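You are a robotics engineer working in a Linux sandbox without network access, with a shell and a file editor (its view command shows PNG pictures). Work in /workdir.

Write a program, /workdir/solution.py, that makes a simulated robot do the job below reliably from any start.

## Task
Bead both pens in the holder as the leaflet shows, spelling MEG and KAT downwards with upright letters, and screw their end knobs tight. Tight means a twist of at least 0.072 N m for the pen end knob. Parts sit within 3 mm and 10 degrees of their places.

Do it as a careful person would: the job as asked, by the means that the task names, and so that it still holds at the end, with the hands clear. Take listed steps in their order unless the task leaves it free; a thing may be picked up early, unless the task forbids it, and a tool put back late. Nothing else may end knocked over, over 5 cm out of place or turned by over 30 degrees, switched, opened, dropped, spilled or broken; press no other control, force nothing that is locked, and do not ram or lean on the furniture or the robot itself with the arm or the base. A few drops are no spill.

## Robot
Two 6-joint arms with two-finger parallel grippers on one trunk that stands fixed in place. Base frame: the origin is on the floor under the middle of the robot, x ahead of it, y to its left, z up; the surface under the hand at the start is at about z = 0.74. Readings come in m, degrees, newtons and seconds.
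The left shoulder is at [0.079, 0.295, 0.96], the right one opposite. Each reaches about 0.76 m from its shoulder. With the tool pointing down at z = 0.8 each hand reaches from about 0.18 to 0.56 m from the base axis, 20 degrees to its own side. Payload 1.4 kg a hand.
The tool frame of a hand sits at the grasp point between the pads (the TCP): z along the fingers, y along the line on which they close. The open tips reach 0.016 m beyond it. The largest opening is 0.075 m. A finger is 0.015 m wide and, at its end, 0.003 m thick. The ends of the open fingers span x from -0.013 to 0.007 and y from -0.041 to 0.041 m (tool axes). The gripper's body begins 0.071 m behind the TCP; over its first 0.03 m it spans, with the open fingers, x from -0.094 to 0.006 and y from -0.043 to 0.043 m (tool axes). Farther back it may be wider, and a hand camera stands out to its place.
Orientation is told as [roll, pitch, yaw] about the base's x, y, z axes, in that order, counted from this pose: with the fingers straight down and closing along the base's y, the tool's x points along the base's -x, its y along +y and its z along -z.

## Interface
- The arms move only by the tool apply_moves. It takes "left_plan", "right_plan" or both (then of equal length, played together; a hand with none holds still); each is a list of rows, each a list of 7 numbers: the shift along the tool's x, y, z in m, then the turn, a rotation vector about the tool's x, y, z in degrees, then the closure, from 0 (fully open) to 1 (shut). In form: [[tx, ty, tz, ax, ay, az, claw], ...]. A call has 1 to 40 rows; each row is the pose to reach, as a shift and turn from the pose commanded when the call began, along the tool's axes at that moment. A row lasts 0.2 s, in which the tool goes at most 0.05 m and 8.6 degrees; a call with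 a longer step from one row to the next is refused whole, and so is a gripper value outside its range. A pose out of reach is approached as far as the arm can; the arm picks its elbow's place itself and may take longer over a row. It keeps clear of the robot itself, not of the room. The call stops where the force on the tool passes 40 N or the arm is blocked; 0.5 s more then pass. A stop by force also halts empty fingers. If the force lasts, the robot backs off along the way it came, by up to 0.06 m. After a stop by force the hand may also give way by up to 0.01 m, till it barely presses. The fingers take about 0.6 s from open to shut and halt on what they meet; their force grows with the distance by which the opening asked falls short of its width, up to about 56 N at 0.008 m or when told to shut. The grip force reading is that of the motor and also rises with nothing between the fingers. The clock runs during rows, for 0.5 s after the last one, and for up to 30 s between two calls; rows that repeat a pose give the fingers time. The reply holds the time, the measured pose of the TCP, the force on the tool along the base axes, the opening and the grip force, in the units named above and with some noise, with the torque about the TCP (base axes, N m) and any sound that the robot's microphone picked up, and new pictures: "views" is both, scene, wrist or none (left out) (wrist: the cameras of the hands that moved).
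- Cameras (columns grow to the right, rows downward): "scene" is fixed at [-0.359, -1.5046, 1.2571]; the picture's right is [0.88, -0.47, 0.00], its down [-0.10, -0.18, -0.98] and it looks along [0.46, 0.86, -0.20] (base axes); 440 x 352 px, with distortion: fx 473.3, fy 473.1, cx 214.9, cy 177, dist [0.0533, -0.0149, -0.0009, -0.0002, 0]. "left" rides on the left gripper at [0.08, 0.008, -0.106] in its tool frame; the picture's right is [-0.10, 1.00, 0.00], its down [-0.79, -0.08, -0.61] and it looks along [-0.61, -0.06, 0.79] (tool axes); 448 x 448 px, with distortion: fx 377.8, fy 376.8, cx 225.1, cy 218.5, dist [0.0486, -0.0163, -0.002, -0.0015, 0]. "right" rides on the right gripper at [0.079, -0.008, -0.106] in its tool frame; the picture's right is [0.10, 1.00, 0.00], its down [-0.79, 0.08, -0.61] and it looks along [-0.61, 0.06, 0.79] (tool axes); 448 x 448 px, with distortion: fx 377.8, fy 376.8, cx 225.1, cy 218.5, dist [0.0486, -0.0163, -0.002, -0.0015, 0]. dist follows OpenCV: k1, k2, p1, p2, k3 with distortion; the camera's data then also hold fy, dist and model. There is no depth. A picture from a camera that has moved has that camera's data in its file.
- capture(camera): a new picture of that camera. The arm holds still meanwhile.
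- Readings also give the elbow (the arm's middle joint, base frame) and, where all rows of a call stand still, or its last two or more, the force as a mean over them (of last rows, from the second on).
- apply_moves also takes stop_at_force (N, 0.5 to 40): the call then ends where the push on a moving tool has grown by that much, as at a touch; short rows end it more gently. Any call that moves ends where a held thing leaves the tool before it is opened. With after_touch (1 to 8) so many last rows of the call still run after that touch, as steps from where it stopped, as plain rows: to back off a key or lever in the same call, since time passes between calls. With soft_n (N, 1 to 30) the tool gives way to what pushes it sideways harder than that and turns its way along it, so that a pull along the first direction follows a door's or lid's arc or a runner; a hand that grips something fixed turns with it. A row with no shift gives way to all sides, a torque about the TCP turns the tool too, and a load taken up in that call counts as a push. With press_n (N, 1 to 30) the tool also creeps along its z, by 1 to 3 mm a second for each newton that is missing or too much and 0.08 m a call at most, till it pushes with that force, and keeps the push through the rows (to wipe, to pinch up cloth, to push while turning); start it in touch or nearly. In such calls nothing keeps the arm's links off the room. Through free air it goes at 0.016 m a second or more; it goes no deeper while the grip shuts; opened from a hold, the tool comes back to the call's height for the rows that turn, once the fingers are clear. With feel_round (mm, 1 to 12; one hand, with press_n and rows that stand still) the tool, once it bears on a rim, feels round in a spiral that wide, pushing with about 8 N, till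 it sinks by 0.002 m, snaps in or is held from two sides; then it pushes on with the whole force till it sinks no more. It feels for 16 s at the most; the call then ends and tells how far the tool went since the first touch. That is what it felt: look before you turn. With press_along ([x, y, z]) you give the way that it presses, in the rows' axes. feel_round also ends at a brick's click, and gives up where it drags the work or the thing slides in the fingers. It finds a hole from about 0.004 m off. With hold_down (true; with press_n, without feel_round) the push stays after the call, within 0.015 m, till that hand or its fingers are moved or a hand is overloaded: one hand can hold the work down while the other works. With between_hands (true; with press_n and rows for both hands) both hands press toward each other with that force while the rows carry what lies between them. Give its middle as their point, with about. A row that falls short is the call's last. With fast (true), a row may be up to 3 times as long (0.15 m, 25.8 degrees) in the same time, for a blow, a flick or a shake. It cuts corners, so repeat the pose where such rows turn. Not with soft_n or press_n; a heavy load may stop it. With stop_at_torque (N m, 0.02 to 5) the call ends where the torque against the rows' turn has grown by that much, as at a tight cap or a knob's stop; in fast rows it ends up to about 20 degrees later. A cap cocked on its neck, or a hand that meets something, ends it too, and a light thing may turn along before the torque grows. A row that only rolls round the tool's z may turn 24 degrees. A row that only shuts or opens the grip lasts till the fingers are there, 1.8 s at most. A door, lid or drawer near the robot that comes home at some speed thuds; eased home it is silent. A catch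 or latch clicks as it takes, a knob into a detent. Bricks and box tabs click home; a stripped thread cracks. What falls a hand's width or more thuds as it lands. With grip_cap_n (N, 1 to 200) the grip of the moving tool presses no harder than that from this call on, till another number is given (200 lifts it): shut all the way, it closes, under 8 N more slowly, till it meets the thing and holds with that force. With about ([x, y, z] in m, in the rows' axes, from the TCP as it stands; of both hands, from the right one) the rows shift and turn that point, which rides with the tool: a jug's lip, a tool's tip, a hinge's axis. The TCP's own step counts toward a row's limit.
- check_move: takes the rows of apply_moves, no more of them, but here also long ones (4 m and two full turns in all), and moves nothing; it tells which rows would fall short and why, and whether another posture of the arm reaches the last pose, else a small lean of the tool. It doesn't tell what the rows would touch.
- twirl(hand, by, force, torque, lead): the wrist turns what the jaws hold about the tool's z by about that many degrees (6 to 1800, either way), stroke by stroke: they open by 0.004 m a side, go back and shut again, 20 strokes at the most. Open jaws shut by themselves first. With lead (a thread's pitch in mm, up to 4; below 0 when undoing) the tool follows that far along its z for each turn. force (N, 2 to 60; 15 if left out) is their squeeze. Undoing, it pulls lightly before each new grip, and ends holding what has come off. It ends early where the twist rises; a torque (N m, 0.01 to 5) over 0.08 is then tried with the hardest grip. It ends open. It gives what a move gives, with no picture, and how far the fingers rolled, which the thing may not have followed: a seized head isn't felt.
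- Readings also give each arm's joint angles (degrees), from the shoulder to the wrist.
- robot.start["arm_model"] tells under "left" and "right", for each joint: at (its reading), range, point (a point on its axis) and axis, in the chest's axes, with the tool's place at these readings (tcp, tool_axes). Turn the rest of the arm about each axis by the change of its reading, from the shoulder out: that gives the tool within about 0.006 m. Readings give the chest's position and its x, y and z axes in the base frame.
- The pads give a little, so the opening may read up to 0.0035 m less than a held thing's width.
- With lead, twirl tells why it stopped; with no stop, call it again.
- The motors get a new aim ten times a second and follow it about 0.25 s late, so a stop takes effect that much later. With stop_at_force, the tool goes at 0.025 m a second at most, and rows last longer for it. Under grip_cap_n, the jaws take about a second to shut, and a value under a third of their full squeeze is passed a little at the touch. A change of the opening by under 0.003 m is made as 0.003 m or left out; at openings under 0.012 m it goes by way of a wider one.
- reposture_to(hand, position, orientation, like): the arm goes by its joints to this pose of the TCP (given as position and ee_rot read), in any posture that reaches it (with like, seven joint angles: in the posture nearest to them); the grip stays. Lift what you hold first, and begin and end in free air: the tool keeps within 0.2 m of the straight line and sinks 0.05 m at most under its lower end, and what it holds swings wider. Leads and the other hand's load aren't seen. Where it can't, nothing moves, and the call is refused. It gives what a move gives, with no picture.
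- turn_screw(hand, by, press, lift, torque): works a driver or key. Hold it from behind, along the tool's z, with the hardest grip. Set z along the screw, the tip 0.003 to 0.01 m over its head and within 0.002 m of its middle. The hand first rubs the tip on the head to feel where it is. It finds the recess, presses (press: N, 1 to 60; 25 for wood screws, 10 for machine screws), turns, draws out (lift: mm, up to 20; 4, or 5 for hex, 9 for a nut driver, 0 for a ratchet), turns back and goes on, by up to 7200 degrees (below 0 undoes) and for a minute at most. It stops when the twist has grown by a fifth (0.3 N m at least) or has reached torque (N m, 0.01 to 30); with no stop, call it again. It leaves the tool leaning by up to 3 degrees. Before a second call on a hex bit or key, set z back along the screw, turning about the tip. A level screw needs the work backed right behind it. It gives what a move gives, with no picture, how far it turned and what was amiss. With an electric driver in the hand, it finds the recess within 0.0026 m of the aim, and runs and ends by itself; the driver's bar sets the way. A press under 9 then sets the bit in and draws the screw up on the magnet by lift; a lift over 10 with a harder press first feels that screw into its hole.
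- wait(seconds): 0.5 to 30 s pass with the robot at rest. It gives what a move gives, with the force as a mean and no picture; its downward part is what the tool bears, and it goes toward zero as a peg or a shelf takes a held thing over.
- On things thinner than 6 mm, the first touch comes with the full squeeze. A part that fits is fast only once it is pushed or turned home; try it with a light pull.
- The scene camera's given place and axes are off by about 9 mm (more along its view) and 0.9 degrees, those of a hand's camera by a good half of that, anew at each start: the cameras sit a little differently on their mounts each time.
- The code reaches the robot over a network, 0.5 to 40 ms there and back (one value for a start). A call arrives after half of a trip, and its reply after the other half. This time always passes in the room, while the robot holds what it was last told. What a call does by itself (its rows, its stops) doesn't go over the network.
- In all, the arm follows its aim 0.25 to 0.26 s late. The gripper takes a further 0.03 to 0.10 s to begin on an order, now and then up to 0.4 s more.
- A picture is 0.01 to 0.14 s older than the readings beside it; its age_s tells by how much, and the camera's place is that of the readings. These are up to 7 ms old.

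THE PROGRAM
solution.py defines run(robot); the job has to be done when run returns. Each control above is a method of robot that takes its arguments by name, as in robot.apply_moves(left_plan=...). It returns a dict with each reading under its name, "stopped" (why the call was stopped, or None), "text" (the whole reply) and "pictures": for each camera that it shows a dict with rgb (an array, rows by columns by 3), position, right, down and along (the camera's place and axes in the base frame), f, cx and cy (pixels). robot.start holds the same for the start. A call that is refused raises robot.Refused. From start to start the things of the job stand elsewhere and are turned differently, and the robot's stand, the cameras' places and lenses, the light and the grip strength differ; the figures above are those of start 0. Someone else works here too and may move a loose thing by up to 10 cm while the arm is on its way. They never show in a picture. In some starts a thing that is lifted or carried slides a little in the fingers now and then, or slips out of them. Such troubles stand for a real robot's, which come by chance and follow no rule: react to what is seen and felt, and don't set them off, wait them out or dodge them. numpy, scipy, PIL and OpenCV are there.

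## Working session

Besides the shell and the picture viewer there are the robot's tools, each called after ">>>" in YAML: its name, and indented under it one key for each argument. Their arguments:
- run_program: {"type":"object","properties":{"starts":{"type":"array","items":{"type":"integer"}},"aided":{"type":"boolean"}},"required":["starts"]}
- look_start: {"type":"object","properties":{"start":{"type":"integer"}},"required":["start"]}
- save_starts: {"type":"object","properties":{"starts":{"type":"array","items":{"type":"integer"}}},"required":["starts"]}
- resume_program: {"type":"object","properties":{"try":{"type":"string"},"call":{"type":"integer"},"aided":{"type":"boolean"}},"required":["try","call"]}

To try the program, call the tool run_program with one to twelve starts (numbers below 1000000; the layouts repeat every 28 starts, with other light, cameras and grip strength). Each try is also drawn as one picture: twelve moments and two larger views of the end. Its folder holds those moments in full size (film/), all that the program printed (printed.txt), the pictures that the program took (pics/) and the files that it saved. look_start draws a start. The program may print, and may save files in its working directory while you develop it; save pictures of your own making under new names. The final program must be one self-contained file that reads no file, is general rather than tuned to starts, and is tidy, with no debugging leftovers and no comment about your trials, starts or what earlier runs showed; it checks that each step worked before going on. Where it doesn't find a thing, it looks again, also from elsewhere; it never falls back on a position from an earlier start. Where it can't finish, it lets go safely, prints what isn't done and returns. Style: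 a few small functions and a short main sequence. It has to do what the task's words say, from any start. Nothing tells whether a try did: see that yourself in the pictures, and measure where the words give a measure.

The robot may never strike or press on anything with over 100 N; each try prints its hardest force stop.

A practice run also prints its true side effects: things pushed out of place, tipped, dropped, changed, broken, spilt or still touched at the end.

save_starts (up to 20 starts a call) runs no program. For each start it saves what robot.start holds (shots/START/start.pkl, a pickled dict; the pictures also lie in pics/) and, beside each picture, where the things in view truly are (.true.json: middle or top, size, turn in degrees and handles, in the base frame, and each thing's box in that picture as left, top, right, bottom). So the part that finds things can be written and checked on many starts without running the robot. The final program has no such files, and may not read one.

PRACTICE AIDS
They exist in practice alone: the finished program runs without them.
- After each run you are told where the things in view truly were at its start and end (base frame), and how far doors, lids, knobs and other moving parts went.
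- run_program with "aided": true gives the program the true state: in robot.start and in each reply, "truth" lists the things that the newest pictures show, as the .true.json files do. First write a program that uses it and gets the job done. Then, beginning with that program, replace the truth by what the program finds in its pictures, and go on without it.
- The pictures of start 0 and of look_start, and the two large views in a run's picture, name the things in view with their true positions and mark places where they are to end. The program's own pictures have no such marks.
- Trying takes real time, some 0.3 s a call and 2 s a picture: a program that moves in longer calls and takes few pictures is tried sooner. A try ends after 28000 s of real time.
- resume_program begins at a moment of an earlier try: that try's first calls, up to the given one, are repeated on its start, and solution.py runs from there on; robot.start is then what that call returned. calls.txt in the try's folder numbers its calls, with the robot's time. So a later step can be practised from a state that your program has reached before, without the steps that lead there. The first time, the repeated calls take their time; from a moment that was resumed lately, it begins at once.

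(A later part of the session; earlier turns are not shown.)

```bash
cd /workdir; for s in 142 144 145 147 153 155 157 160 167; do echo "== $s"; grep -E "measure|twist|TROUBLE the hand" runs/034_start$s/notes.txt | awk '{ if ($2=="twist") printf "%s:%s ", $3, $4; else {printf "\n"; $1=""; printf "%s | ", substr($0,1,60)} } END {print ""}'; done
```

```text
== 142

 grasp left teal 0.3 h/t/r/twist/lean [11. 45. 0. 2. 45.] | 
 grasp right teal 0.7 h/t/r/twist/lean [71. 50. 0. 1. 52.] | 
 grasp left teal 0.3 h/t/r/twist/lean [11. 45. 0. 2. 46.] | 
 grasp left pink 0.2 h/t/r/twist/lean [11. 45. 0. 0. 45.] | 
 grasp right pink 16.7 h/t/r/twist/lean [21. 70. 0. 10. 70.] | 
 grasp left pink 0.2 h/t/r/twist/lean [11. 45. 0. 0. 45.] | 
 grasp left white 0.1 h/t/r/twist/lean [-34. 35. 0. 0. 35.] | 
 grasp right white 0.8 h/t/r/twist/lean [46. 45. 0. 0. 45.] | 
 grasp left white 0.1 h/t/r/twist/lean [-27. 35. 0. 0. 35.] | 
 grasp left black 4.8 h/t/r/twist/lean [-72. 40. 0. 0. 40.] | 
 grasp right black 0.7 h/t/r/twist/lean [58. 35. 0. 0. 35.] | 
 grasp right black 0.8 h/t/r/twist/lean [60. 35. 0. 0. 35.] | 
 grasp left green 0.1 h/t/r/twist/lean [-58. 35. 0. 0. 35.] | 
 grasp right green 0.8 h/t/r/twist/lean [32. 45. 0. 0. 45.] | 
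 grasp left green 0.1 h/t/r/twist/lean [-59. 35. 0. 0. 35.] | 
 grasp left blue inf h/t/r/twist/lean [ 51. -40. 0. 0. -40.] | 
 grasp right blue 0.5 h/t/r/twist/lean [-39. 35. 0. 0. 35.] | 
 grasp right blue 0.5 h/t/r/twist/lean [-39. 35. 0. 0. 35.] | 
 grasp left yellow 69.6 h/t/r/twist/lean [-52. 55. -60. 45.  | 
 grasp right yellow 2.7 h/t/r/twist/lean [ 8. 45. 0. 0. 45.] | 
 grasp right yellow 2.7 h/t/r/twist/lean [ 8. 45. 0. 0. 45.] | 
 grasp left purple 0.2 h/t/r/twist/lean [-14. 35. 0. 0. 35.] | 
 grasp right purple 0.2 h/t/r/twist/lean [76. 35. 0. 0. 35.] | 
 grasp left knob 0.1 h/t/r/twist/lean [-49. 40. 0. 0. 40.] | 
 grasp right knob 0.1 h/t/r/twist/lean [31. 40. 0. 0. 40.] | 
 grasp left black 0.2 h/t/r/twist/lean [-1. 30. 0. 0. 30.] | 
 grasp right black inf h/t/r/twist/lean [ 9. -40. 0. 0. -40. | 
 grasp left teal 0.3 h/t/r/twist/lean [-43. 35. 0. 0. 35.] | 
 grasp right teal 0.1 h/t/r/twist/lean [17. 35. 0. 0. 35.] | 
 grasp left knob inf h/t/r/twist/lean [ 7. -40. 0. 0. -40.] | 
 grasp right knob 0.1 h/t/r/twist/lean [17. 40. 0. 0. 40.] | 
 grasp left white 8.3 h/t/r/twist/lean [-46. 45. -15. 0. 44. | 
 grasp right white 0.3 h/t/r/twist/lean [34. 35. 0. 0. 35.] | 
 grasp left purple 0.1 h/t/r/twist/lean [-14. 35. 0. 0. 35.] | 
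 grasp right purple 0.2 h/t/r/twist/lean [76. 35. 0. 0. 35.] | 
 grasp left purple 0.1 h/t/r/twist/lean [-13. 35. 0. 0. 35.] | 
 grasp left red 5.0 h/t/r/twist/lean [-63. 45. 0. 30. 45.] | 
 grasp right red 2.7 h/t/r/twist/lean [37. 45. 0. 20. 45.] | 
 grasp right red 2.8 h/t/r/twist/lean [37. 45. 0. 20. 45.] | 
 grasp left knob 0.1 h/t/r/twist/lean [-49. 40. 0. 0. 40.] | 
 grasp right knob 0.2 h/t/r/twist/lean [31. 45. 0. 0. 45.] | 
 grasp left black 0.2 h/t/r/twist/lean [-2. 30. 0. 0. 30.] | 
 grasp right black inf h/t/r/twist/lean [ -2. -40. 0. 0. -40 | 
 grasp left teal 0.4 h/t/r/twist/lean [-44. 35. 0. 0. 35.] | 
 grasp right teal 0.7 h/t/r/twist/lean [16. 45. 0. 0. 45.] | 
 grasp left white 7.2 h/t/r/twist/lean [-80. 45. 0. 0. -50.] | 
 grasp right white inf h/t/r/twist/lean [ -0. -40. 0. 0. -40 | 
 grasp left white 0.7 h/t/r/twist/lean [-69. 40. 0. 0. 40.] | 
 grasp right white 9.9 h/t/r/twist/lean [-69. -35. 15. 0. -3 | 
 grasp left red 7.7 h/t/r/twist/lean [-24. 40. 0. 20. -50.] | 
 grasp right red 8.6 h/t/r/twist/lean [-24. 40. 0. 20. -50.] | 
 grasp left red 7.7 h/t/r/twist/lean [-24. 40. 0. 20. -50.] | 
 grasp left red 0.5 h/t/r/twist/lean [-62. 45. 0. 0. 25.] | 
 grasp right red 1.1 h/t/r/twist/lean [118. 25. 0. 0. 45.] | 
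 grasp left red 0.2 h/t/r/twist/lean [-69. 35. 0. 0. 35.] | 
 grasp left orange 0.5 h/t/r/twist/lean [-97. 35. 0. 0. 35.] | 
 grasp right orange 0.2 h/t/r/twist/lean [-7. 35. 0. 0. 35.] | 
 grasp right orange 0.2 h/t/r/twist/lean [-7. 35. 0. 0. 35.] | 
 grasp left white 6.2 h/t/r/twist/lean [ -7. 45. 0. 0. -50.] | 
 grasp right white 6.2 h/t/r/twist/lean [ -7. 45. 0. 0. -50. | 
 grasp left white 0.8 h/t/r/twist/lean [-68. 40. 0. 0. 40.] | 
 grasp right white 1.0 h/t/r/twist/lean [42. 45. 0. 0. 45.] | 
 grasp left white 0.7 h/t/r/twist/lean [-69. 40. 0. 0. 40.] | 
 grasp left black 0.2 h/t/r/twist/lean [ 2. 35. 0. 0. 35.] | 
 grasp right black inf h/t/r/twist/lean [ 2. -40. 0. 0. -40. | 
 grasp left black 0.2 h/t/r/twist/lean [ 4. 35. 0. 0. 35.] | 
 grasp left knob 0.1 h/t/r/twist/lean [-44. 40. 0. 0. 40.] | 
 grasp right knob 0.2 h/t/r/twist/lean [26. 45. 0. 0. 45.] | 
 grasp left knob 0.1 h/t/r/twist/lean [-43. 40. 0. 0. 40.] | 
 measure left [-0.1 0.3 -0.5] 0.46 true None | 
 checkpoint measure | 0:0.029 200:0.122 200:0.141 200:0.145 
 grasp left knob 0.3 h/t/r/twist/lean [-55. 45. 0. 0. 45.] | 
 grasp right knob 0.1 h/t/r/twist/lean [15. 40. 0. 0. 40.] | 
 grasp right knob 0.1 h/t/r/twist/lean [15. 40. 0. 0. 40.] | 
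 measure left [ 4.6 -0. -0.9] 0.37 true None | 
 checkpoint measure | 0:0.024 200:0.17 200:0.178 200:0.191 
 measure left [ 0.5 -1.3 -0.4] 0.43 true None | 
 checkpoint measure | 
 measure left [ 3.8 -1.8 -0.9] 0.4 true None | 
 checkpoint measure | 
== 144

 grasp left teal 0.2 h/t/r/twist/lean [-28. 45. 0. 2. 45.] | 
 grasp right teal 0.3 h/t/r/twist/lean [32. 45. 0. 1. 47.] | 
 grasp left teal 0.3 h/t/r/twist/lean [-28. 45. 0. 3. 46.] | 
 grasp left pink 0.2 h/t/r/twist/lean [-28. 45. 0. 0. 45.] | 
 grasp right pink 0.3 h/t/r/twist/lean [32. 50. 0. 0. 50.] | 
 grasp left pink 0.2 h/t/r/twist/lean [-28. 45. 0. 0. 45.] | 
 grasp left white 6.3 h/t/r/twist/lean [ -6. 40. 0. 0. -45.] | 
 grasp right white 6.1 h/t/r/twist/lean [ -6. 40. 0. 0. -45. | 
 grasp left white 0.3 h/t/r/twist/lean [-3. 30. 0. 0. 30.] | 
 grasp right white 11.0 h/t/r/twist/lean [37. 50. 0. 0. 50.] | 
 grasp left white 0.4 h/t/r/twist/lean [-47. 30. 0. 0. 30.] | 
 grasp left black 0.6 h/t/r/twist/lean [-51. 40. 0. 0. 40.] | 
 grasp right black 3.4 h/t/r/twist/lean [59. 45. 0. 0. 45.] | 
 grasp left black 0.7 h/t/r/twist/lean [-55. 40. 0. 0. 40.] | 
 grasp left green inf h/t/r/twist/lean [ 73. -40. 0. 0. -22. | 
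 grasp right green 6.7 h/t/r/twist/lean [-17. 40. 0. 0. -50. | 
 grasp right green 6.5 h/t/r/twist/lean [-19. 40. 0. 0. -50. | 
 grasp left green 0.8 h/t/r/twist/lean [-131. 15. 0. 0. 34.] | 
 grasp right green 2.7 h/t/r/twist/lean [139. 35. 0. 19. 35. | 
 grasp left green 6.6 h/t/r/twist/lean [-117. 40. 0. 0. -50. | 
 grasp left green 1.7 h/t/r/twist/lean [-59. 40. 0. 10. 26.] | 
 grasp right green 0.8 h/t/r/twist/lean [131. 20. 0. 0. 34.] | 
 grasp right green 0.7 h/t/r/twist/lean [123. 35. 0. 0. 35.] | 
 grasp left blue 0.9 h/t/r/twist/lean [-105. 40. 0. 0. 40.] | 
 grasp right blue 0.2 h/t/r/twist/lean [-15. 35. 0. 0. 35.] | 
 grasp right blue 0.2 h/t/r/twist/lean [-15. 35. 0. 0. 35.] | 
 grasp left yellow 8.7 h/t/r/twist/lean [-25. 50. 0. 20. 50. | 
 grasp right yellow 0.3 h/t/r/twist/lean [-5. 35. 0. 0. 35.] | 
 grasp right yellow 0.2 h/t/r/twist/lean [-6. 35. 0. 0. 35.] | 
 grasp left purple 10.2 h/t/r/twist/lean [-73. 30. 30. 16. 2 | 
 grasp right purple 21.3 h/t/r/twist/lean [ 77. 45. -30. 27. | 
 grasp left purple 9.6 h/t/r/twist/lean [-76. 30. 30. 16. 27 | 
 grasp left purple 0.1 h/t/r/twist/lean [-65. 30. 0. 0. 32.] | 
 grasp right purple 0.5 h/t/r/twist/lean [115. 35. 0. 0. 33. | 
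 grasp left purple 0.2 h/t/r/twist/lean [-65. 35. 0. 0. 35.] | 
 grasp left red 10.7 h/t/r/twist/lean [-49. 50. -30. 23. 46. | 
 grasp right red 17.8 h/t/r/twist/lean [51. 50. 45. 42. 32.] | 
 grasp left red 11.1 h/t/r/twist/lean [-43. 50. -30. 24. 44. | 
 grasp left orange 50.2 h/t/r/twist/lean [-80. 60. -60. 41.  | 
 grasp right orange 3.9 h/t/r/twist/lean [-90. 35. 0. 20. 35 | 
 grasp right orange 3.9 h/t/r/twist/lean [-89. 35. 0. 20. 35 | 
 grasp left white 8.7 h/t/r/twist/lean [-91. 45. -30. 0. -47 | 
 grasp right white 6.4 h/t/r/twist/lean [ 59. 45. 0. 0. -50. | 
 grasp left white 10.9 h/t/r/twist/lean [-64. 50. -30. 0. 46 | 
 grasp right white 0.3 h/t/r/twist/lean [46. 35. 0. 0. 35.] | 
 grasp left black 3.7 h/t/r/twist/lean [72. 25. 0. 0. 25.] | 
 grasp right black 3.3 h/t/r/twist/lean [42. 35. 0. 0. 35.] | 
 grasp left teal inf h/t/r/twist/lean [ 0. -40. 0. 0. -40.] | 
 grasp right teal 0.1 h/t/r/twist/lean [20. 35. 0. 0. 35.] | 
 grasp left pink inf h/t/r/twist/lean [ 94. -40. 0. 0. -40.] | 
 grasp right pink 0.1 h/t/r/twist/lean [ 4. 35. 0. 0. 35.] | 
 grasp left knob inf h/t/r/twist/lean [-175. -40. 0. 90. -70 | 
 grasp right knob 12.2 h/t/r/twist/lean [-55. 40. 0. 30. -50 | 
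 grasp left white 10.1 h/t/r/twist/lean [ 20. 50. 15. 0. -50 | 
 grasp right white 6.1 h/t/r/twist/lean [ 50. 45. 0. 0. -50. | 
 grasp left white inf h/t/r/twist/lean [145. -40. 0. 0. -40. | 
 grasp right white 6.4 h/t/r/twist/lean [ 55. 45. 0. 0. -50. | 
 grasp left white 55.3 h/t/r/twist/lean [-41. 60. -60. 0. 41 | 
 grasp right white 0.1 h/t/r/twist/lean [-11. 35. 0. 0. 35.] | 
 grasp right white 0.1 h/t/r/twist/lean [-6. 35. 0. 0. 35.] | 
 grasp left black 4.3 h/t/r/twist/lean [20. 45. 0. 0. 45.] | 
 grasp right black 4.2 h/t/r/twist/lean [20. 45. 0. 0. 45.] | 
 grasp right black 3.4 h/t/r/twist/lean [42. 35. 0. 0. 35.] | 
 grasp left knob 0.1 h/t/r/twist/lean [-54. 40. 0. 0. 40.] | 
 grasp right knob 0.1 h/t/r/twist/lean [26. 40. 0. 0. 40.] | 
 grasp right knob 0.1 h/t/r/twist/lean [26. 40. 0. 0. 40.] | 
 measure left [ 3.3 -0.9 -2.5] 0.44 true None | 
 checkpoint measure | 0:0.019 200:0.155 200:0.145 200:0.166 
 grasp left knob 0.3 h/t/r/twist/lean [-59. 45. 0. 0. 45.] | 
 grasp right knob 0.1 h/t/r/twist/lean [11. 40. 0. 0. 40.] | 
 grasp right knob 0.1 h/t/r/twist/lean [11. 40. 0. 0. 40.] | 
 measure right [5.9 1.1 0.3] 0.44 true None | 
 checkpoint measure | 0:0.034 200:0.119 200:0.159 200:0.175 
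 measure left [ 3. -1.4 -2.4] 0.41 true None | 
 checkpoint measure | 
 measure right [ 3.8 1. -0.7] 0.47 true None | 
 checkpoint measure | 
== 145

 grasp left teal 0.3 h/t/r/twist/lean [-48. 50. 0. 1. 48.] | 
 grasp right teal 0.1 h/t/r/twist/lean [72. 45. 0. 1. 47.] | 
 grasp right teal 0.1 h/t/r/twist/lean [72. 45. 0. 0. 47.] | 
 grasp left pink 0.2 h/t/r/twist/lean [12. 45. 0. 0. 45.] | 
 grasp right pink 0.3 h/t/r/twist/lean [72. 50. 0. 0. 50.] | 
 grasp left pink 0.2 h/t/r/twist/lean [12. 45. 0. 0. 45.] | 
 grasp left white 7.3 h/t/r/twist/lean [ 22. 45. 0. 0. -50.] | 
 grasp right white 6.0 h/t/r/twist/lean [ 32. 45. 0. 0. -50. | 
 grasp left white 0.1 h/t/r/twist/lean [-70. 35. 0. 0. 35.] | 
 grasp right white 0.8 h/t/r/twist/lean [70. 45. 0. 0. 45.] | 
 grasp left white 0.2 h/t/r/twist/lean [-69. 35. 0. 0. 35.] | 
 grasp left black 0.2 h/t/r/twist/lean [-14. 35. 0. 0. 35.] | 
 grasp right black 0.3 h/t/r/twist/lean [26. 35. 0. 0. 35.] | 
 grasp left black 0.1 h/t/r/twist/lean [-17. 35. 0. 0. 35.] | 
 grasp left green inf h/t/r/twist/lean [ 6. -40. 0. 0. -40.] | 
 grasp right green 1.8 h/t/r/twist/lean [16. 45. 0. 10. 45.] | 
 grasp right green 1.9 h/t/r/twist/lean [16. 45. 0. 10. 45.] | 
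 grasp left blue inf h/t/r/twist/lean [-17. -40. 0. 0. -40.] | 
 grasp right blue 0.2 h/t/r/twist/lean [-17. 35. 0. 0. 35.] | 
 grasp right blue 0.2 h/t/r/twist/lean [-18. 35. 0. 0. 35.] | 
 grasp left yellow 38.8 h/t/r/twist/lean [-46. 55. -45. 35.  | 
 grasp right yellow 2.9 h/t/r/twist/lean [14. 45. 0. 0. 45.] | 
 grasp right yellow 2.9 h/t/r/twist/lean [13. 45. 0. 0. 45.] | 
 grasp left purple 1.0 h/t/r/twist/lean [47. 35. 0. 0. 35.] | 
 grasp right purple 0.1 h/t/r/twist/lean [47. 35. 0. 0. 35.] | 
 grasp right purple 0.1 h/t/r/twist/lean [47. 35. 0. 0. 35.] | 
 grasp left red 0.2 h/t/r/twist/lean [-16. 35. 0. 0. 35.] | 
 grasp right red 1.2 h/t/r/twist/lean [64. 45. 0. 10. 45.] | 
 grasp left red 0.2 h/t/r/twist/lean [-16. 35. 0. 0. 35.] | 
 grasp left orange 0.8 h/t/r/twist/lean [-116. 35. 0. 0. 35. | 
 grasp right orange 0.5 h/t/r/twist/lean [64. 35. 0. 0. 35.] | 
 grasp right orange 0.4 h/t/r/twist/lean [62. 35. 0. 0. 35.] | 
 grasp left white 6.3 h/t/r/twist/lean [-22. 45. 0. 0. -40.] | 
 grasp right white 6.2 h/t/r/twist/lean [-22. 35. 0. 0. -50. | 
 grasp left white inf h/t/r/twist/lean [ 4. -40. 0. 0. -40.] | 
 grasp right white 1.0 h/t/r/twist/lean [-6. 45. 0. 0. 45.] | 
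 grasp right white 1.1 h/t/r/twist/lean [-4. 45. 0. 0. 45.] | 
 grasp left black 1.4 h/t/r/twist/lean [-72. 45. 0. 0. 45.] | 
 grasp right black 0.6 h/t/r/twist/lean [38. 40. 0. 0. 40.] | 
 grasp right black 0.6 h/t/r/twist/lean [39. 40. 0. 0. 40.] | 
 grasp left knob 0.1 h/t/r/twist/lean [-44. 40. 0. 0. 40.] | 
 grasp right knob 0.2 h/t/r/twist/lean [26. 45. 0. 0. 45.] | 
 grasp left knob 0.1 h/t/r/twist/lean [-53. 40. 0. 0. 40.] | 
 measure left [-0.1 1.7 -1.3] 0.43 true None | 
 checkpoint measure | 0:0.003 200:0.104 200:0.139 200:0.104 
 grasp left knob 0.2 h/t/r/twist/lean [-56. 45. 0. 0. 45.] | 
 grasp right knob 0.1 h/t/r/twist/lean [14. 40. 0. 0. 40.] | 
 grasp right knob 0.1 h/t/r/twist/lean [ 8. 40. 0. 0. 40.] | 
 measure left [ 1.3 -2.8 -2.1] 0.41 true None | 
 checkpoint measure | 0:0.028 200:0.186 200:0.22 200:0.17 
 measure left [ 1.6 -1. -1.5] 0.44 true None | 
 checkpoint measure | 
 measure left [ 4.5 -2.8 -2.2] 0.44 true None | 
 checkpoint measure | 
== 147

 grasp left teal 0.3 h/t/r/twist/lean [ 4. 45. 0. 3. 45.] | 
 grasp right teal 19.8 h/t/r/twist/lean [ 14. 70. -15. 17. 6 | 
 grasp left teal 0.3 h/t/r/twist/lean [ 4. 45. 0. 2. 45.] | 
 grasp left pink 0.2 h/t/r/twist/lean [ 4. 45. 0. 0. 44.] | 
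 grasp right pink inf h/t/r/twist/lean [-86. -40. 0. 30. -40 | 
 grasp left pink 0.2 h/t/r/twist/lean [ 4. 45. 0. 0. 45.] | 
 grasp left white 0.1 h/t/r/twist/lean [-32. 35. 0. 0. 35.] | 
 grasp right white 6.0 h/t/r/twist/lean [48. 40. 0. 0. 40.] | 
 grasp left white 0.1 h/t/r/twist/lean [-31. 35. 0. 0. 35.] | 
 grasp left black 2.3 h/t/r/twist/lean [25. 35. 0. 0. 35.] | 
 grasp right black 7.4 h/t/r/twist/lean [55. 40. 0. 0. 40.] | 
 grasp left black 1.5 h/t/r/twist/lean [21. 30. 0. 0. 30.] | 
 grasp left green 0.1 h/t/r/twist/lean [-66. 35. 0. 0. 35.] | 
 grasp right green 6.0 h/t/r/twist/lean [24. 15. 0. 0. 15.] | 
 grasp left green 0.1 h/t/r/twist/lean [-66. 35. 0. 0. 35.] | 
 grasp left blue 0.2 h/t/r/twist/lean [-33. 35. 0. 0. 35.] | 
 grasp right blue 6.0 h/t/r/twist/lean [ 27. 0. -60. 0. -0.] | 
 grasp left blue 0.2 h/t/r/twist/lean [-32. 35. 0. 0. 35.] | 
 grasp left yellow inf h/t/r/twist/lean [ 74. -40. 0. 0. -40 | 
 grasp right yellow 6.2 h/t/r/twist/lean [-16. 40. 0. 0. 40. | 
 grasp right yellow 6.2 h/t/r/twist/lean [-17. 40. 0. 0. 40. | 
 grasp left yellow 0.6 h/t/r/twist/lean [-117. 35. 0. 0. 35. | 
 grasp right yellow 6.0 h/t/r/twist/lean [33. 0. 30. 0. -0.] | 
 grasp left yellow 0.6 h/t/r/twist/lean [-117. 35. 0. 0. 35. | 
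 grasp left purple 0.1 h/t/r/twist/lean [-39. 35. 0. 0. 35.] | 
 grasp right purple 6.0 h/t/r/twist/lean [51. 35. 0. 0. 35.] | 
 grasp left purple 0.1 h/t/r/twist/lean [-38. 35. 0. 0. 35.] | 
 grasp left red 0.6 h/t/r/twist/lean [-51. 35. 0. 0. 35.] | 
 grasp right red inf h/t/r/twist/lean [ 39. -40. 0. 0. -40.] | 
 grasp left red 0.6 h/t/r/twist/lean [-50. 35. 0. 0. 35.] | 
 grasp left orange 0.2 h/t/r/twist/lean [-46. 35. 0. 0. 35.] | 
 grasp right orange 3.4 h/t/r/twist/lean [44. 50. 0. 0. 50.] | 
 grasp left orange 0.2 h/t/r/twist/lean [-46. 35. 0. 0. 35.] | 
 grasp left white 6.7 h/t/r/twist/lean [-55. 45. -15. 0. -51 | 
< truncated lines 254-320 >
...left knob 0.1 h/t/r/twist/lean [-55. 40. 0. 0. 40.] | 
 measure left [-0.2 -0.1 0.3] 0.43 true None | 
 checkpoint measure | 0:0.026 200:0.143 200:0.166 200:0.195 
 grasp left knob 0.2 h/t/r/twist/lean [-50. 45. 0. 0. 45.] | 
 grasp right knob 0.1 h/t/r/twist/lean [10. 40. 0. 0. 40.] | 
 grasp right knob 0.1 h/t/r/twist/lean [11. 40. 0. 0. 40.] | 
 measure left [3.6 1.4 0. ] 0.36 true None | 
 checkpoint measure | 0:0.025 200:0.166 200:0.161 200:0.146 
 measure left [0.5 2.4 0.1] 0.43 true None | 
 checkpoint measure | 
 measure left [ 4.3 0.4 -0.6] 0.37 true None | 
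 checkpoint measure | 
== 155

 grasp left teal 0.3 h/t/r/twist/lean [-33. 50. 0. 2. 48.] | 
 grasp right teal 1.1 h/t/r/twist/lean [27. 55. 0. 2. 56.] | 
 grasp left teal 0.3 h/t/r/twist/lean [-33. 50. 0. 2. 48.] | 
 grasp left pink 0.2 h/t/r/twist/lean [27. 45. 0. 0. 45.] | 
 grasp right pink 16.5 h/t/r/twist/lean [37. 70. 0. 10. 70.] | 
 grasp left pink 0.2 h/t/r/twist/lean [27. 45. 0. 0. 45.] | 
 grasp left white 0.7 h/t/r/twist/lean [-78. 35. 0. 0. 35.] | 
 grasp right white 9.6 h/t/r/twist/lean [62. 45. 0. 0. 45.] | 
 grasp left white 0.7 h/t/r/twist/lean [-72. 30. 0. 0. 30.] | 
 grasp left black 0.3 h/t/r/twist/lean [ 1. 35. 0. 0. 35.] | 
 grasp right black 0.9 h/t/r/twist/lean [21. 45. 0. 0. 45.] | 
 grasp left black 0.4 h/t/r/twist/lean [ 3. 35. 0. 0. 35.] | 
 grasp left green 0.3 h/t/r/twist/lean [-81. 35. 0. 0. 35.] | 
 grasp right green 6.1 h/t/r/twist/lean [ 9. 40. 0. 0. 40.] | 
 grasp left green 0.3 h/t/r/twist/lean [-81. 35. 0. 0. 35.] | 
 grasp left blue 17.8 h/t/r/twist/lean [-52. 50. -45. 42. 32 | 
 grasp right blue 3.2 h/t/r/twist/lean [-12. 45. 0. 10. 45.] | 
 grasp right blue 3.2 h/t/r/twist/lean [-13. 45. 0. 10. 45.] | 
 grasp left yellow 12.7 h/t/r/twist/lean [ 22. 20. 0. 0. 110 | 
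 grasp right yellow 70.4 h/t/r/twist/lean [ 62. 55. -60. 45. | 
 grasp left yellow 0.2 h/t/r/twist/lean [-78. 35. 0. 0. 35.] | 
 grasp right yellow 6.0 h/t/r/twist/lean [42. 0. 60. 0. -0.] | 
 grasp left yellow 0.2 h/t/r/twist/lean [-77. 35. 0. 0. 35.] | 
 grasp left purple 0.4 h/t/r/twist/lean [ 9. 35. 0. 0. 35.] | 
 grasp right purple 1.1 h/t/r/twist/lean [ 9. 45. 0. 0. 45.] | 
 grasp left purple 0.4 h/t/r/twist/lean [ 9. 35. 0. 0. 35.] | 
 grasp left red 0.5 h/t/r/twist/lean [15. 25. 0. 0. 25.] | 
 grasp right red inf h/t/r/twist/lean [ 15. -40. 0. 0. -40.] | 
 grasp left red 0.6 h/t/r/twist/lean [17. 25. 0. 0. 25.] | 
 grasp left orange 1.1 h/t/r/twist/lean [-9. 40. 0. 10. 40.] | 
 grasp right orange 0.7 h/t/r/twist/lean [ 1. 45. 0. 0. 45.] | 
 grasp right orange 0.7 h/t/r/twist/lean [ 1. 45. 0. 0. 45.] | 
 grasp left white 1.2 h/t/r/twist/lean [-26. 40. 0. 0. 40.] | 
 grasp right white 6.1 h/t/r/twist/lean [24. 40. 0. 0. 40.] | 
 grasp left white 1.0 h/t/r/twist/lean [-24. 40. 0. 0. 40.] | 
 grasp left black 0.8 h/t/r/twist/lean [-61. 35. 0. 0. 35.] | 
 grasp right black 10.6 h/t/r/twist/lean [49. 45. 30. 0. 41. | 
 grasp left black 0.8 h/t/r/twist/lean [23. 40. 0. 0. 40.] | 
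 grasp left knob 1.4 h/t/r/twist/lean [-92. 40. 0. 0. 40.] | 
 grasp right knob inf h/t/r/twist/lean [-12. -40. 0. 0. -40. | 
 grasp left knob 1.5 h/t/r/twist/lean [-86. 40. 0. 0. 40.] | 
 measure left [ 3.4 1.7 -0.2] 0.44 true None | 
 checkpoint measure | 0:0.028 200:0.182 200:0.176 200:0.162 
 grasp left pink 1.0 h/t/r/twist/lean [ 0. 45. 0. 0. 45.] | 
 grasp right pink 0.7 h/t/r/twist/lean [ 0. 45. 0. 0. 45.] | 
 grasp left black 43.7 h/t/r/twist/lean [-24. 65. -60. 0. -5 | 
 grasp right black 7.3 h/t/r/twist/lean [-74. 35. 0. 0. -50. | 
 grasp right knob 0.4 h/t/r/twist/lean [-4. 45. 0. 0. 45.] | 
 measure left [ 2. -4.5 -0.8] 0.42 true None | 
 checkpoint measure | 0:0.038 200:0.184 200:0.154 200:0.199 
 measure left [ 1.3 2.1 -1. ] 0.43 true None | 
 checkpoint measure | 
 measure left [ 5.4 -6.3 -1.5] 0.44 true None | 
 checkpoint measure | 
== 157

 grasp left teal 0.2 h/t/r/twist/lean [-27. 50. 0. 2. 48.] | 
 grasp right teal 0.3 h/t/r/twist/lean [33. 45. 0. 2. 46.] | 
 grasp left teal 0.2 h/t/r/twist/lean [-27. 50. 0. 1. 49.] | 
 grasp left pink 0.2 h/t/r/twist/lean [-27. 45. 0. 0. 45.] | 
 grasp right pink 0.7 h/t/r/twist/lean [33. 55. 0. 0. 55.] | 
 grasp left pink 0.2 h/t/r/twist/lean [-27. 45. 0. 0. 45.] | 
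 grasp left white 0.2 h/t/r/twist/lean [-5. 35. 0. 0. 35.] | 
 grasp right white 6.2 h/t/r/twist/lean [35. 45. 0. 0. 45.] | 
 grasp left white 0.2 h/t/r/twist/lean [-13. 35. 0. 0. 35.] | 
 grasp left black 0.5 h/t/r/twist/lean [-34. 40. 0. 0. 40.] | 
 grasp right black inf h/t/r/twist/lean [ 16. -40. 0. 0. -40 | 
 grasp left black 0.5 h/t/r/twist/lean [-27. 40. 0. 0. 40.] | 
 grasp left green 0.5 h/t/r/twist/lean [-116. 35. 0. 0. 35.] | 
 grasp right green 6.0 h/t/r/twist/lean [ 34. 0. -60. 0. -0. | 
 grasp left green 0.5 h/t/r/twist/lean [-116. 35. 0. 0. 35.] | 
 grasp left blue inf h/t/r/twist/lean [ 37. -40. 0. 0. -40.] | 
 grasp right blue 0.7 h/t/r/twist/lean [37. 35. 0. 0. 35.] | 
 grasp right blue 0.8 h/t/r/twist/lean [30. 35. 0. 10. 35.] | 
 grasp left yellow 0.1 h/t/r/twist/lean [-64. 35. 0. 0. 35.] | 
 grasp right yellow 6.0 h/t/r/twist/lean [26. 25. 0. 0. 25.] | 
 grasp left yellow 0.1 h/t/r/twist/lean [-64. 35. 0. 0. 35.] | 
 grasp left purple 0.1 h/t/r/twist/lean [-49. 35. 0. 0. 35.] | 
 grasp right purple 0.1 h/t/r/twist/lean [41. 35. 0. 0. 35.] | 
 grasp right purple 0.1 h/t/r/twist/lean [40. 35. 0. 0. 35.] | 
 grasp left red 0.4 h/t/r/twist/lean [-51. 30. 0. 0. 30.] | 
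 grasp right red 6.1 h/t/r/twist/lean [39. 40. 0. 0. 40.] | 
 grasp left red 0.3 h/t/r/twist/lean [-51. 30. 0. 0. 30.] | 
 grasp left orange 51.6 h/t/r/twist/lean [-53. 60. -60. 41.  | 
 grasp right orange 0.1 h/t/r/twist/lean [-3. 35. 0. 0. 35.] | 
 grasp left orange inf h/t/r/twist/lean [ 21. -40. 0. 0. -45 | 
 grasp right orange 15.4 h/t/r/twist/lean [ 1. 25. 15. 9. -1 | 
 grasp left white 7.7 h/t/r/twist/lean [ 8. 45. 15. 0. -51.] | 
 grasp right white 7.3 h/t/r/twist/lean [ 8. 45. 15. 0. -51. | 
 grasp left white inf h/t/r/twist/lean [ 94. -40. 0. 0. -40. | 
 grasp right white 7.9 h/t/r/twist/lean [ 14. 45. -15. 0. -5 | 
 grasp left white inf h/t/r/twist/lean [ 5. -40. 0. 0. -40.] | 
 grasp right white 0.1 h/t/r/twist/lean [ 5. 35. 0. 0. 35.] | 
 grasp left orange 14.7 h/t/r/twist/lean [-74. 50. -30. 23.  | 
 grasp right orange 1.1 h/t/r/twist/lean [86. 35. 0. 0. 35.] | 
 grasp right orange 1.1 h/t/r/twist/lean [86. 35. 0. 0. 35.] | 
 grasp left white 7.5 h/t/r/twist/lean [ 3. 45. 15. 0. -51.] | 
 grasp right white 7.1 h/t/r/twist/lean [ 13. 45. 0. 0. -50. | 
 grasp left white inf h/t/r/twist/lean [ 10. -40. 0. 0. -40. | 
 grasp right white 6.0 h/t/r/twist/lean [10. 35. 0. 0. 35.] | 
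 grasp right white 6.0 h/t/r/twist/lean [ 7. 35. 0. 0. 35.] | 
 grasp left white 0.1 h/t/r/twist/lean [-67. 35. 0. 0. 35.] | 
 grasp right white 6.0 h/t/r/twist/lean [43. 0. 60. 0. -0.] | 
 grasp left white 0.1 h/t/r/twist/lean [-69. 35. 0. 0. 35.] | 
 grasp left black 0.2 h/t/r/twist/lean [-30. 35. 0. 0. 35.] | 
 grasp right black inf h/t/r/twist/lean [ 10. -40. 0. 0. -40 | 
 grasp left black 0.2 h/t/r/twist/lean [-32. 35. 0. 0. 35.] | 
 grasp left knob 0.2 h/t/r/twist/lean [-56. 40. 0. 0. 40.] | 
 grasp right knob 1.5 h/t/r/twist/lean [-6. 50. 0. 0. 50.] | 
 grasp left knob 0.2 h/t/r/twist/lean [-57. 40. 0. 0. 40.] | 
 measure left [ 5.2 -0.5 -1.6] 0.46 true None | 
 checkpoint measure | 0:0.048 200:0.138 200:0.145 200:0.158 
 grasp left knob 0.3 h/t/r/twist/lean [-29. 40. 0. 0. 40.] | 
 grasp right knob 0.1 h/t/r/twist/lean [21. 40. 0. 0. 40.] | 
 grasp right knob 0.1 h/t/r/twist/lean [16. 40. 0. 0. 40.] | 
 measure left [-0.3 -2. -1.9] 0.38 true None | 
 checkpoint measure | 0:0.032 200:0.139 200:0.111 200:0.125 200:0.122 200:0.128 200:0.106 200:0.093 200:0.046 200:0.198 200:0.184 200:0.184 200:0.202 
 measure left [ 2.2 -1. -1.3] 0.42 true None | 
 checkpoint measure | 
 measure left [ 3.1 -1.7 -2. ] 0.34 true None | 
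 checkpoint measure | 
== 160

 grasp left teal 0.3 h/t/r/twist/lean [-2. 45. 0. 3. 46.] | 
 grasp right teal 0.1 h/t/r/twist/lean [58. 45. 0. 1. 48.] | 
 grasp right teal 0.2 h/t/r/twist/lean [58. 45. 0. 1. 47.] | 
 grasp left pink 0.2 h/t/r/twist/lean [-2. 45. 0. 1. 45.] | 
 grasp right pink 0.1 h/t/r/twist/lean [58. 45. 0. 0. 46.] | 
 grasp right pink 0.3 h/t/r/twist/lean [58. 45. 0. 1. 45.] | 
 grasp left white 2.2 h/t/r/twist/lean [-62. 45. 0. 0. 45.] | 
 grasp right white 0.5 h/t/r/twist/lean [48. 35. 0. 0. 35.] | 
 grasp right white 0.5 h/t/r/twist/lean [48. 35. 0. 0. 35.] | 
 grasp left black 0.1 h/t/r/twist/lean [-41. 35. 0. 0. 35.] | 
 grasp right black 0.1 h/t/r/twist/lean [29. 35. 0. 0. 35.] | 
 grasp left black 0.1 h/t/r/twist/lean [-41. 35. 0. 0. 35.] | 
 grasp left green inf h/t/r/twist/lean [ -4. -40. 0. 0. -40. | 
 grasp right green 0.1 h/t/r/twist/lean [-4. 35. 0. 0. 35.] | 
 grasp right green 0.1 h/t/r/twist/lean [-4. 35. 0. 0. 35.] | 
 grasp left blue 0.1 h/t/r/twist/lean [-68. 35. 0. 0. 35.] | 
 grasp right blue 0.1 h/t/r/twist/lean [22. 35. 0. 0. 35.] | 
 grasp left blue 0.1 h/t/r/twist/lean [-66. 35. 0. 0. 35.] | 
 grasp left blue 0.2 h/t/r/twist/lean [-64. 35. 0. 0. 35.] | 
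 grasp right blue 0.6 h/t/r/twist/lean [116. 35. 0. 0. 35.] | 
 grasp left blue 0.2 h/t/r/twist/lean [-62. 35. 0. 0. 35.] | 
 grasp left yellow inf h/t/r/twist/lean [ 44. -40. 0. 0. -40 | 
 grasp right yellow 4.1 h/t/r/twist/lean [64. 35. 0. 20. 35. | 
 grasp right yellow 3.7 h/t/r/twist/lean [64. 35. 0. 20. 35. | 
 grasp left purple 0.3 h/t/r/twist/lean [-80. 35. 0. 0. 35.] | 
 grasp right purple 0.2 h/t/r/twist/lean [10. 35. 0. 0. 35.] | 
 grasp right purple 0.2 h/t/r/twist/lean [11. 35. 0. 0. 35.] | 
 grasp left red 0.8 h/t/r/twist/lean [-91. 35. 0. 10. 35.] | 
 grasp right red 0.8 h/t/r/twist/lean [79. 35. 0. 0. 35.] | 
 grasp right red 0.7 h/t/r/twist/lean [80. 35. 0. 0. 35.] | 
 grasp left orange inf h/t/r/twist/lean [ 72. -40. 0. 0. -40 | 
 grasp right orange 0.2 h/t/r/twist/lean [-18. 35. 0. 0. 35. | 
 grasp right orange 0.2 h/t/r/twist/lean [-20. 35. 0. 0. 35. | 
 grasp left white 8.9 h/t/r/twist/lean [ 10. 45. 30. 0. -47. | 
 grasp right white 6.1 h/t/r/twist/lean [ 40. 40. 0. 0. -45. | 
 grasp left white inf h/t/r/twist/lean [-122. -40. 0. 0. -40 | 
 grasp right white 6.2 h/t/r/twist/lean [-32. 35. 0. 0. -50. | 
 grasp left white inf h/t/r/twist/lean [ 7. -40. 0. 0. -40.] | 
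 grasp right white 0.1 h/t/r/twist/lean [-3. 35. 0. 0. 35.] | 
 grasp right white 0.1 h/t/r/twist/lean [-0. 35. 0. 0. 35.] | 
 grasp left black 23.1 h/t/r/twist/lean [124. -40. -45. 0. - | 
 grasp right black 0.2 h/t/r/twist/lean [24. 35. 0. 0. 35.] | 
 grasp right black 0.2 h/t/r/twist/lean [25. 35. 0. 0. 35.] | 
 grasp left knob 0.1 h/t/r/twist/lean [-52. 40. 0. 0. 40.] | 
 grasp right knob 0.1 h/t/r/twist/lean [18. 40. 0. 0. 40.] | 
 grasp right knob 0.1 h/t/r/twist/lean [18. 40. 0. 0. 40.] | 
 measure left [-0.1 4.3 0.8] 0.43 true None | 
 checkpoint measure | 0:0.029 200:0.151 200:0.166 200:0.189 
 grasp left knob 8.2 h/t/r/twist/lean [-62. 50. -15. 11. 49. | 
 grasp right knob 0.1 h/t/r/twist/lean [ 8. 40. 0. 0. 40.] | 
 grasp right knob 0.1 h/t/r/twist/lean [ 5. 40. 0. 0. 40.] | 
 measure right [ 5.2 0.4 -2.7] 0.44 true None | 
 checkpoint measure | 0:0.025 200:0.144 200:0.135 200:0.158 
 measure left [1.2 3. 0. ] 0.42 true None | 
 checkpoint measure | 
 measure right [ 6.4 -0. -3.8] 0.46 true None | 
 checkpoint measure | 
== 167

 grasp left teal 0.2 h/t/r/twist/lean [-18. 45. 0. 3. 45.] | 
 grasp right teal 0.1 h/t/r/twist/lean [42. 45. 0. 1. 47.] | 
 grasp right teal 0.1 h/t/r/twist/lean [42. 45. 0. 1. 47.] | 
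 grasp left pink 0.2 h/t/r/twist/lean [-18. 45. 0. 0. 45.] | 
 grasp right pink 0.2 h/t/r/twist/lean [42. 45. 0. 1. 45.] | 
 grasp left pink 0.2 h/t/r/twist/lean [-18. 45. 0. 0. 45.] | 
 grasp left white 2.6 h/t/r/twist/lean [-92. 40. 0. 0. 40.] | 
 grasp right white 22.1 h/t/r/twist/lean [ 58. 35. -60. 0. 1 | 
 grasp left white 3.1 h/t/r/twist/lean [-96. 45. 0. 0. 45.] | 
 grasp left black 24.9 h/t/r/twist/lean [ -7. 45. -45. 0. 35 | 
 grasp right black 0.6 h/t/r/twist/lean [73. 35. 0. 0. 35.] | 
 grasp right black 0.6 h/t/r/twist/lean [71. 35. 0. 0. 35.] | 
 grasp left green 13.0 h/t/r/twist/lean [ -52. 45. 0. 10. -1 | 
 grasp right green 12.0 h/t/r/twist/lean [-12. 0. 60. 0. 180 | 
 grasp right green 0.4 h/t/r/twist/lean [-43. 35. 0. 0. 35.] | 
 grasp left blue 0.1 h/t/r/twist/lean [-60. 35. 0. 0. 35.] | 
 grasp right blue 0.6 h/t/r/twist/lean [40. 30. 0. 10. 30.] | 
 grasp left blue 0.1 h/t/r/twist/lean [-60. 35. 0. 0. 35.] | 
 grasp left yellow 0.2 h/t/r/twist/lean [-43. 35. 0. 0. 35.] | 
 grasp right yellow 0.2 h/t/r/twist/lean [47. 35. 0. 0. 35.] | 
 grasp left yellow 0.2 h/t/r/twist/lean [-42. 35. 0. 0. 35.] | 
 grasp left purple 10.8 h/t/r/twist/lean [-65. 45. -15. 31.  | 
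 grasp right purple 2.3 h/t/r/twist/lean [55. 40. 0. 20. 40. | 
 grasp right purple 2.3 h/t/r/twist/lean [55. 40. 0. 20. 40. | 
 grasp left red 0.4 h/t/r/twist/lean [-64. 35. 0. 0. 35.] | 
 grasp right red 0.4 h/t/r/twist/lean [26. 35. 0. 0. 35.] | 
 grasp right red 0.3 h/t/r/twist/lean [27. 35. 0. 0. 35.] | 
 grasp left orange inf h/t/r/twist/lean [ 65. -40. 0. 0. -40 | 
 grasp right orange 0.2 h/t/r/twist/lean [-25. 35. 0. 0. 35. | 
 grasp right orange 0.2 h/t/r/twist/lean [-28. 35. 0. 0. 35. | 
 grasp left white inf h/t/r/twist/lean [ 1. -40. 0. 0. -40.] | 
 grasp right white 0.1 h/t/r/twist/lean [11. 35. 0. 0. 35.] | 
 grasp right white 0.2 h/t/r/twist/lean [ 2. 35. 0. 0. 35.] | 
 grasp left white 0.1 h/t/r/twist/lean [-70. 35. 0. 0. 34.] | 
 grasp right white 0.2 h/t/r/twist/lean [70. 35. 0. 0. 36.] | 
 grasp left white 0.1 h/t/r/twist/lean [-73. 35. 0. 0. 35.] | 
 grasp left black 0.1 h/t/r/twist/lean [-42. 35. 0. 0. 35.] | 
 grasp right black 0.1 h/t/r/twist/lean [48. 35. 0. 0. 35.] | 
 grasp right black 0.1 h/t/r/twist/lean [42. 35. 0. 0. 35.] | 
 grasp left knob 0.3 h/t/r/twist/lean [-28. 45. 0. 0. 45.] | 
 grasp right knob 0.3 h/t/r/twist/lean [-8. 40. 0. 0. 40.] | 
 grasp right knob 0.3 h/t/r/twist/lean [-10. 40. 0. 0. 40.] | 
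 measure left [ 5.2 0.5 -0.6] 0.41 true None | 
 checkpoint measure | 0:0.031 
 TROUBLE the hand was stopped while turning the knob | 
 measure left [ 0.4 4.9 -1.4] 0.42 true None | 
 checkpoint measure | 0:0.021 200:0.126 200:0.139 200:0.118 
 grasp left knob inf h/t/r/twist/lean [-174. -40. 0. 90. -75 | 
 grasp right knob 11.4 h/t/r/twist/lean [-64. 40. 0. 20. -50 | 
 grasp left teal 0.7 h/t/r/twist/lean [-44. 40. 0. 0. 40.] | 
 grasp right teal 0.1 h/t/r/twist/lean [16. 35. 0. 0. 35.] | 
 grasp left white inf h/t/r/twist/lean [169. -40. 0. 0. -40. | 
 grasp right white 7.1 h/t/r/twist/lean [ 69. 45. 0. 0. -50. | 
 grasp right knob 0.1 h/t/r/twist/lean [11. 40. 0. 0. 40.] | 
 measure right [ 3.8 0.3 -2.1] 0.44 true None | 
 checkpoint measure | 0:0.012 200:0.129 200:0.135 200:0.182 
 measure left [ 1.2 3.7 -1.7] 0.42 true None | 
 checkpoint measure | 
 measure right [ 4.5 0.8 -2.9] 0.47 true None | 
 checkpoint measure | 
```

```bash
cd /workdir; grep -n "PAD\b" parts/*.py | head -5; grep -n -A8 "^def tool_at" parts/*.py; grep -n -B1 -A22 "^def look_round" parts/65_grasp.py; grep -n -A16 "^def viewpoints" parts/65_grasp.py; grep -n -A10 "^def release" parts/*.py; grep -n "GAPE\b.*=\|GRIP.*=" parts/*.py | head -4
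```

```text
parts/65_grasp.py:4:PAD, NEAR, FAR = np.array([[2.2, 0, 9.9], [15, 0, 50], [0, 0, 145]]) * MM
parts/65_grasp.py:11:def tool_at(point, axes, pad=PAD):
parts/65_grasp.py:150:    deep = (arm.held.middle - PAD) @ unit(X + Z) < 4.5 * MM
parts/65_grasp.py:11:def tool_at(point, axes, pad=PAD):
parts/65_grasp.py-12-    """The tool poses with some axes that put a point of the hand at a point in the room."""
parts/65_grasp.py-13-    return pose(point - (axes @ pad[..., None])[..., 0], axes)
parts/65_grasp.py-14-
parts/65_grasp.py-15-
parts/65_grasp.py-16-def bearing(arm, place):
parts/65_grasp.py-17-    return np.arctan2(*(place - arm.base)[1::-1])
parts/65_grasp.py-18-
parts/65_grasp.py-19-
61-
62:def look_round(bench, arm, place, spot=NEAR, tilt=35 * DEG, count=3):
63-    """Shots of a place from several sides."""
64-    shots, arm.claw = [], 0.4
65-    for tool in viewpoints(bench, arm, place, spot, tilt, count=count):
66-        travel(bench, arm, tool)
67-        shots.append(arm.look())
68-    return shots
69-
70-
71-def examine(bench, arm, piece):
72-    """Takes a close look at what was noted as a piece; returns what is there, or None."""
73-    shots, place = look_round(bench, arm, piece.place), piece.place * [1, 1, 0] + (bench.floor(piece.place) + 6 * MM) * Z
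74-    seen = identify(shots, place)
75-    if seen.clarity < 0.45 and (other := identify(*reconciled(shots, place))).clarity > 0.58:
76-        seen = other
77-    note('examine', piece.name, '->', seen.name, seen.place, ((seen.place - piece.place) / MM).round(1), 'up', seen.pose[2, 2].round(1), round(seen.clarity, 2), 'true', true_offset(seen))
78-    checkpoint((shots, piece, seen), 'close')
79-    bench.forget(piece)
80-    if seen.clarity < (0.55 if seen.shape is CUBE else 0.35 if seen.stands else 0.45):
81-        return None
82-    seen.sure = True
83-    bench.remember(seen)
84-    return seen
45:def viewpoints(bench, arm, place, spot, tilt, heading=None, count=1):
46-    """Tool poses that show a place well, each from another side, at about a tilt and a heading."""
47-    ways, tilts, scales = all_ways(bearing(arm, place) + np.arange(-100, 101, 10) * DEG, np.arange(-10, 66, 5) * DEG,
48-                                   [1, 1.3, 1.7, 2.3, 3.2])
49-    tools = tool_at(place, aim(ways, tilts), spot * scales[:, None] ** Z)
50-    costs = 3 * hindrance(bench, arm, tools) + 20 * hidden(bench, arm, tools, place) + 2 * np.abs(tilts - tilt) + scales
51-    costs += 0.3 * np.abs(ways - bearing(arm, place)) if heading is None else 3 * np.abs(wrap(ways - heading))
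52-    if costs.min() == np.inf:
53-        raise Trouble(f"the {arm.name} hand cannot get a look at {place.round(2)}")
54-    chosen, sights = [], unit((tools @ arm.mount)[:, :3, 3] - place)
55-    for _ in range(count):
56-        chosen.append(np.argmin(costs))
57-        costs += 5 * np.exp((sights @ sights[chosen[-1]] - 1) / 0.1)
58-    note('  views', arm.name, [(round(ways[k] / DEG), round(tilts[k] / DEG), float(scales[k])) for k in chosen])
59-    return tools[sorted(chosen, key=lambda k: ways[k])]
60-
61-
parts/65_grasp.py:262:def release(arm, way):
parts/65_grasp.py-263-    """Opens the fingers and draws them back."""
parts/65_grasp.py-264-    arm.open_to(GAPE, grip_cap_n=HARDEST_GRIP)
parts/65_grasp.py-265-    arm.held = None
parts/65_grasp.py-266-    arm.line(pose(way) @ arm.tool)
parts/65_grasp.py-267-
parts/65_grasp.py-268-
parts/65_grasp.py:5:GAPE, SLID, HOOK, RAKE = np.array([28, 2.8, 12, 80]) * MM
parts/65_grasp.py:6:GENTLE_GRIP, LIGHT_GRIP, HARDEST_GRIP = 9, 18, 200
parts/65_grasp.py:264:    arm.open_to(GAPE, grip_cap_n=HARDEST_GRIP)
```

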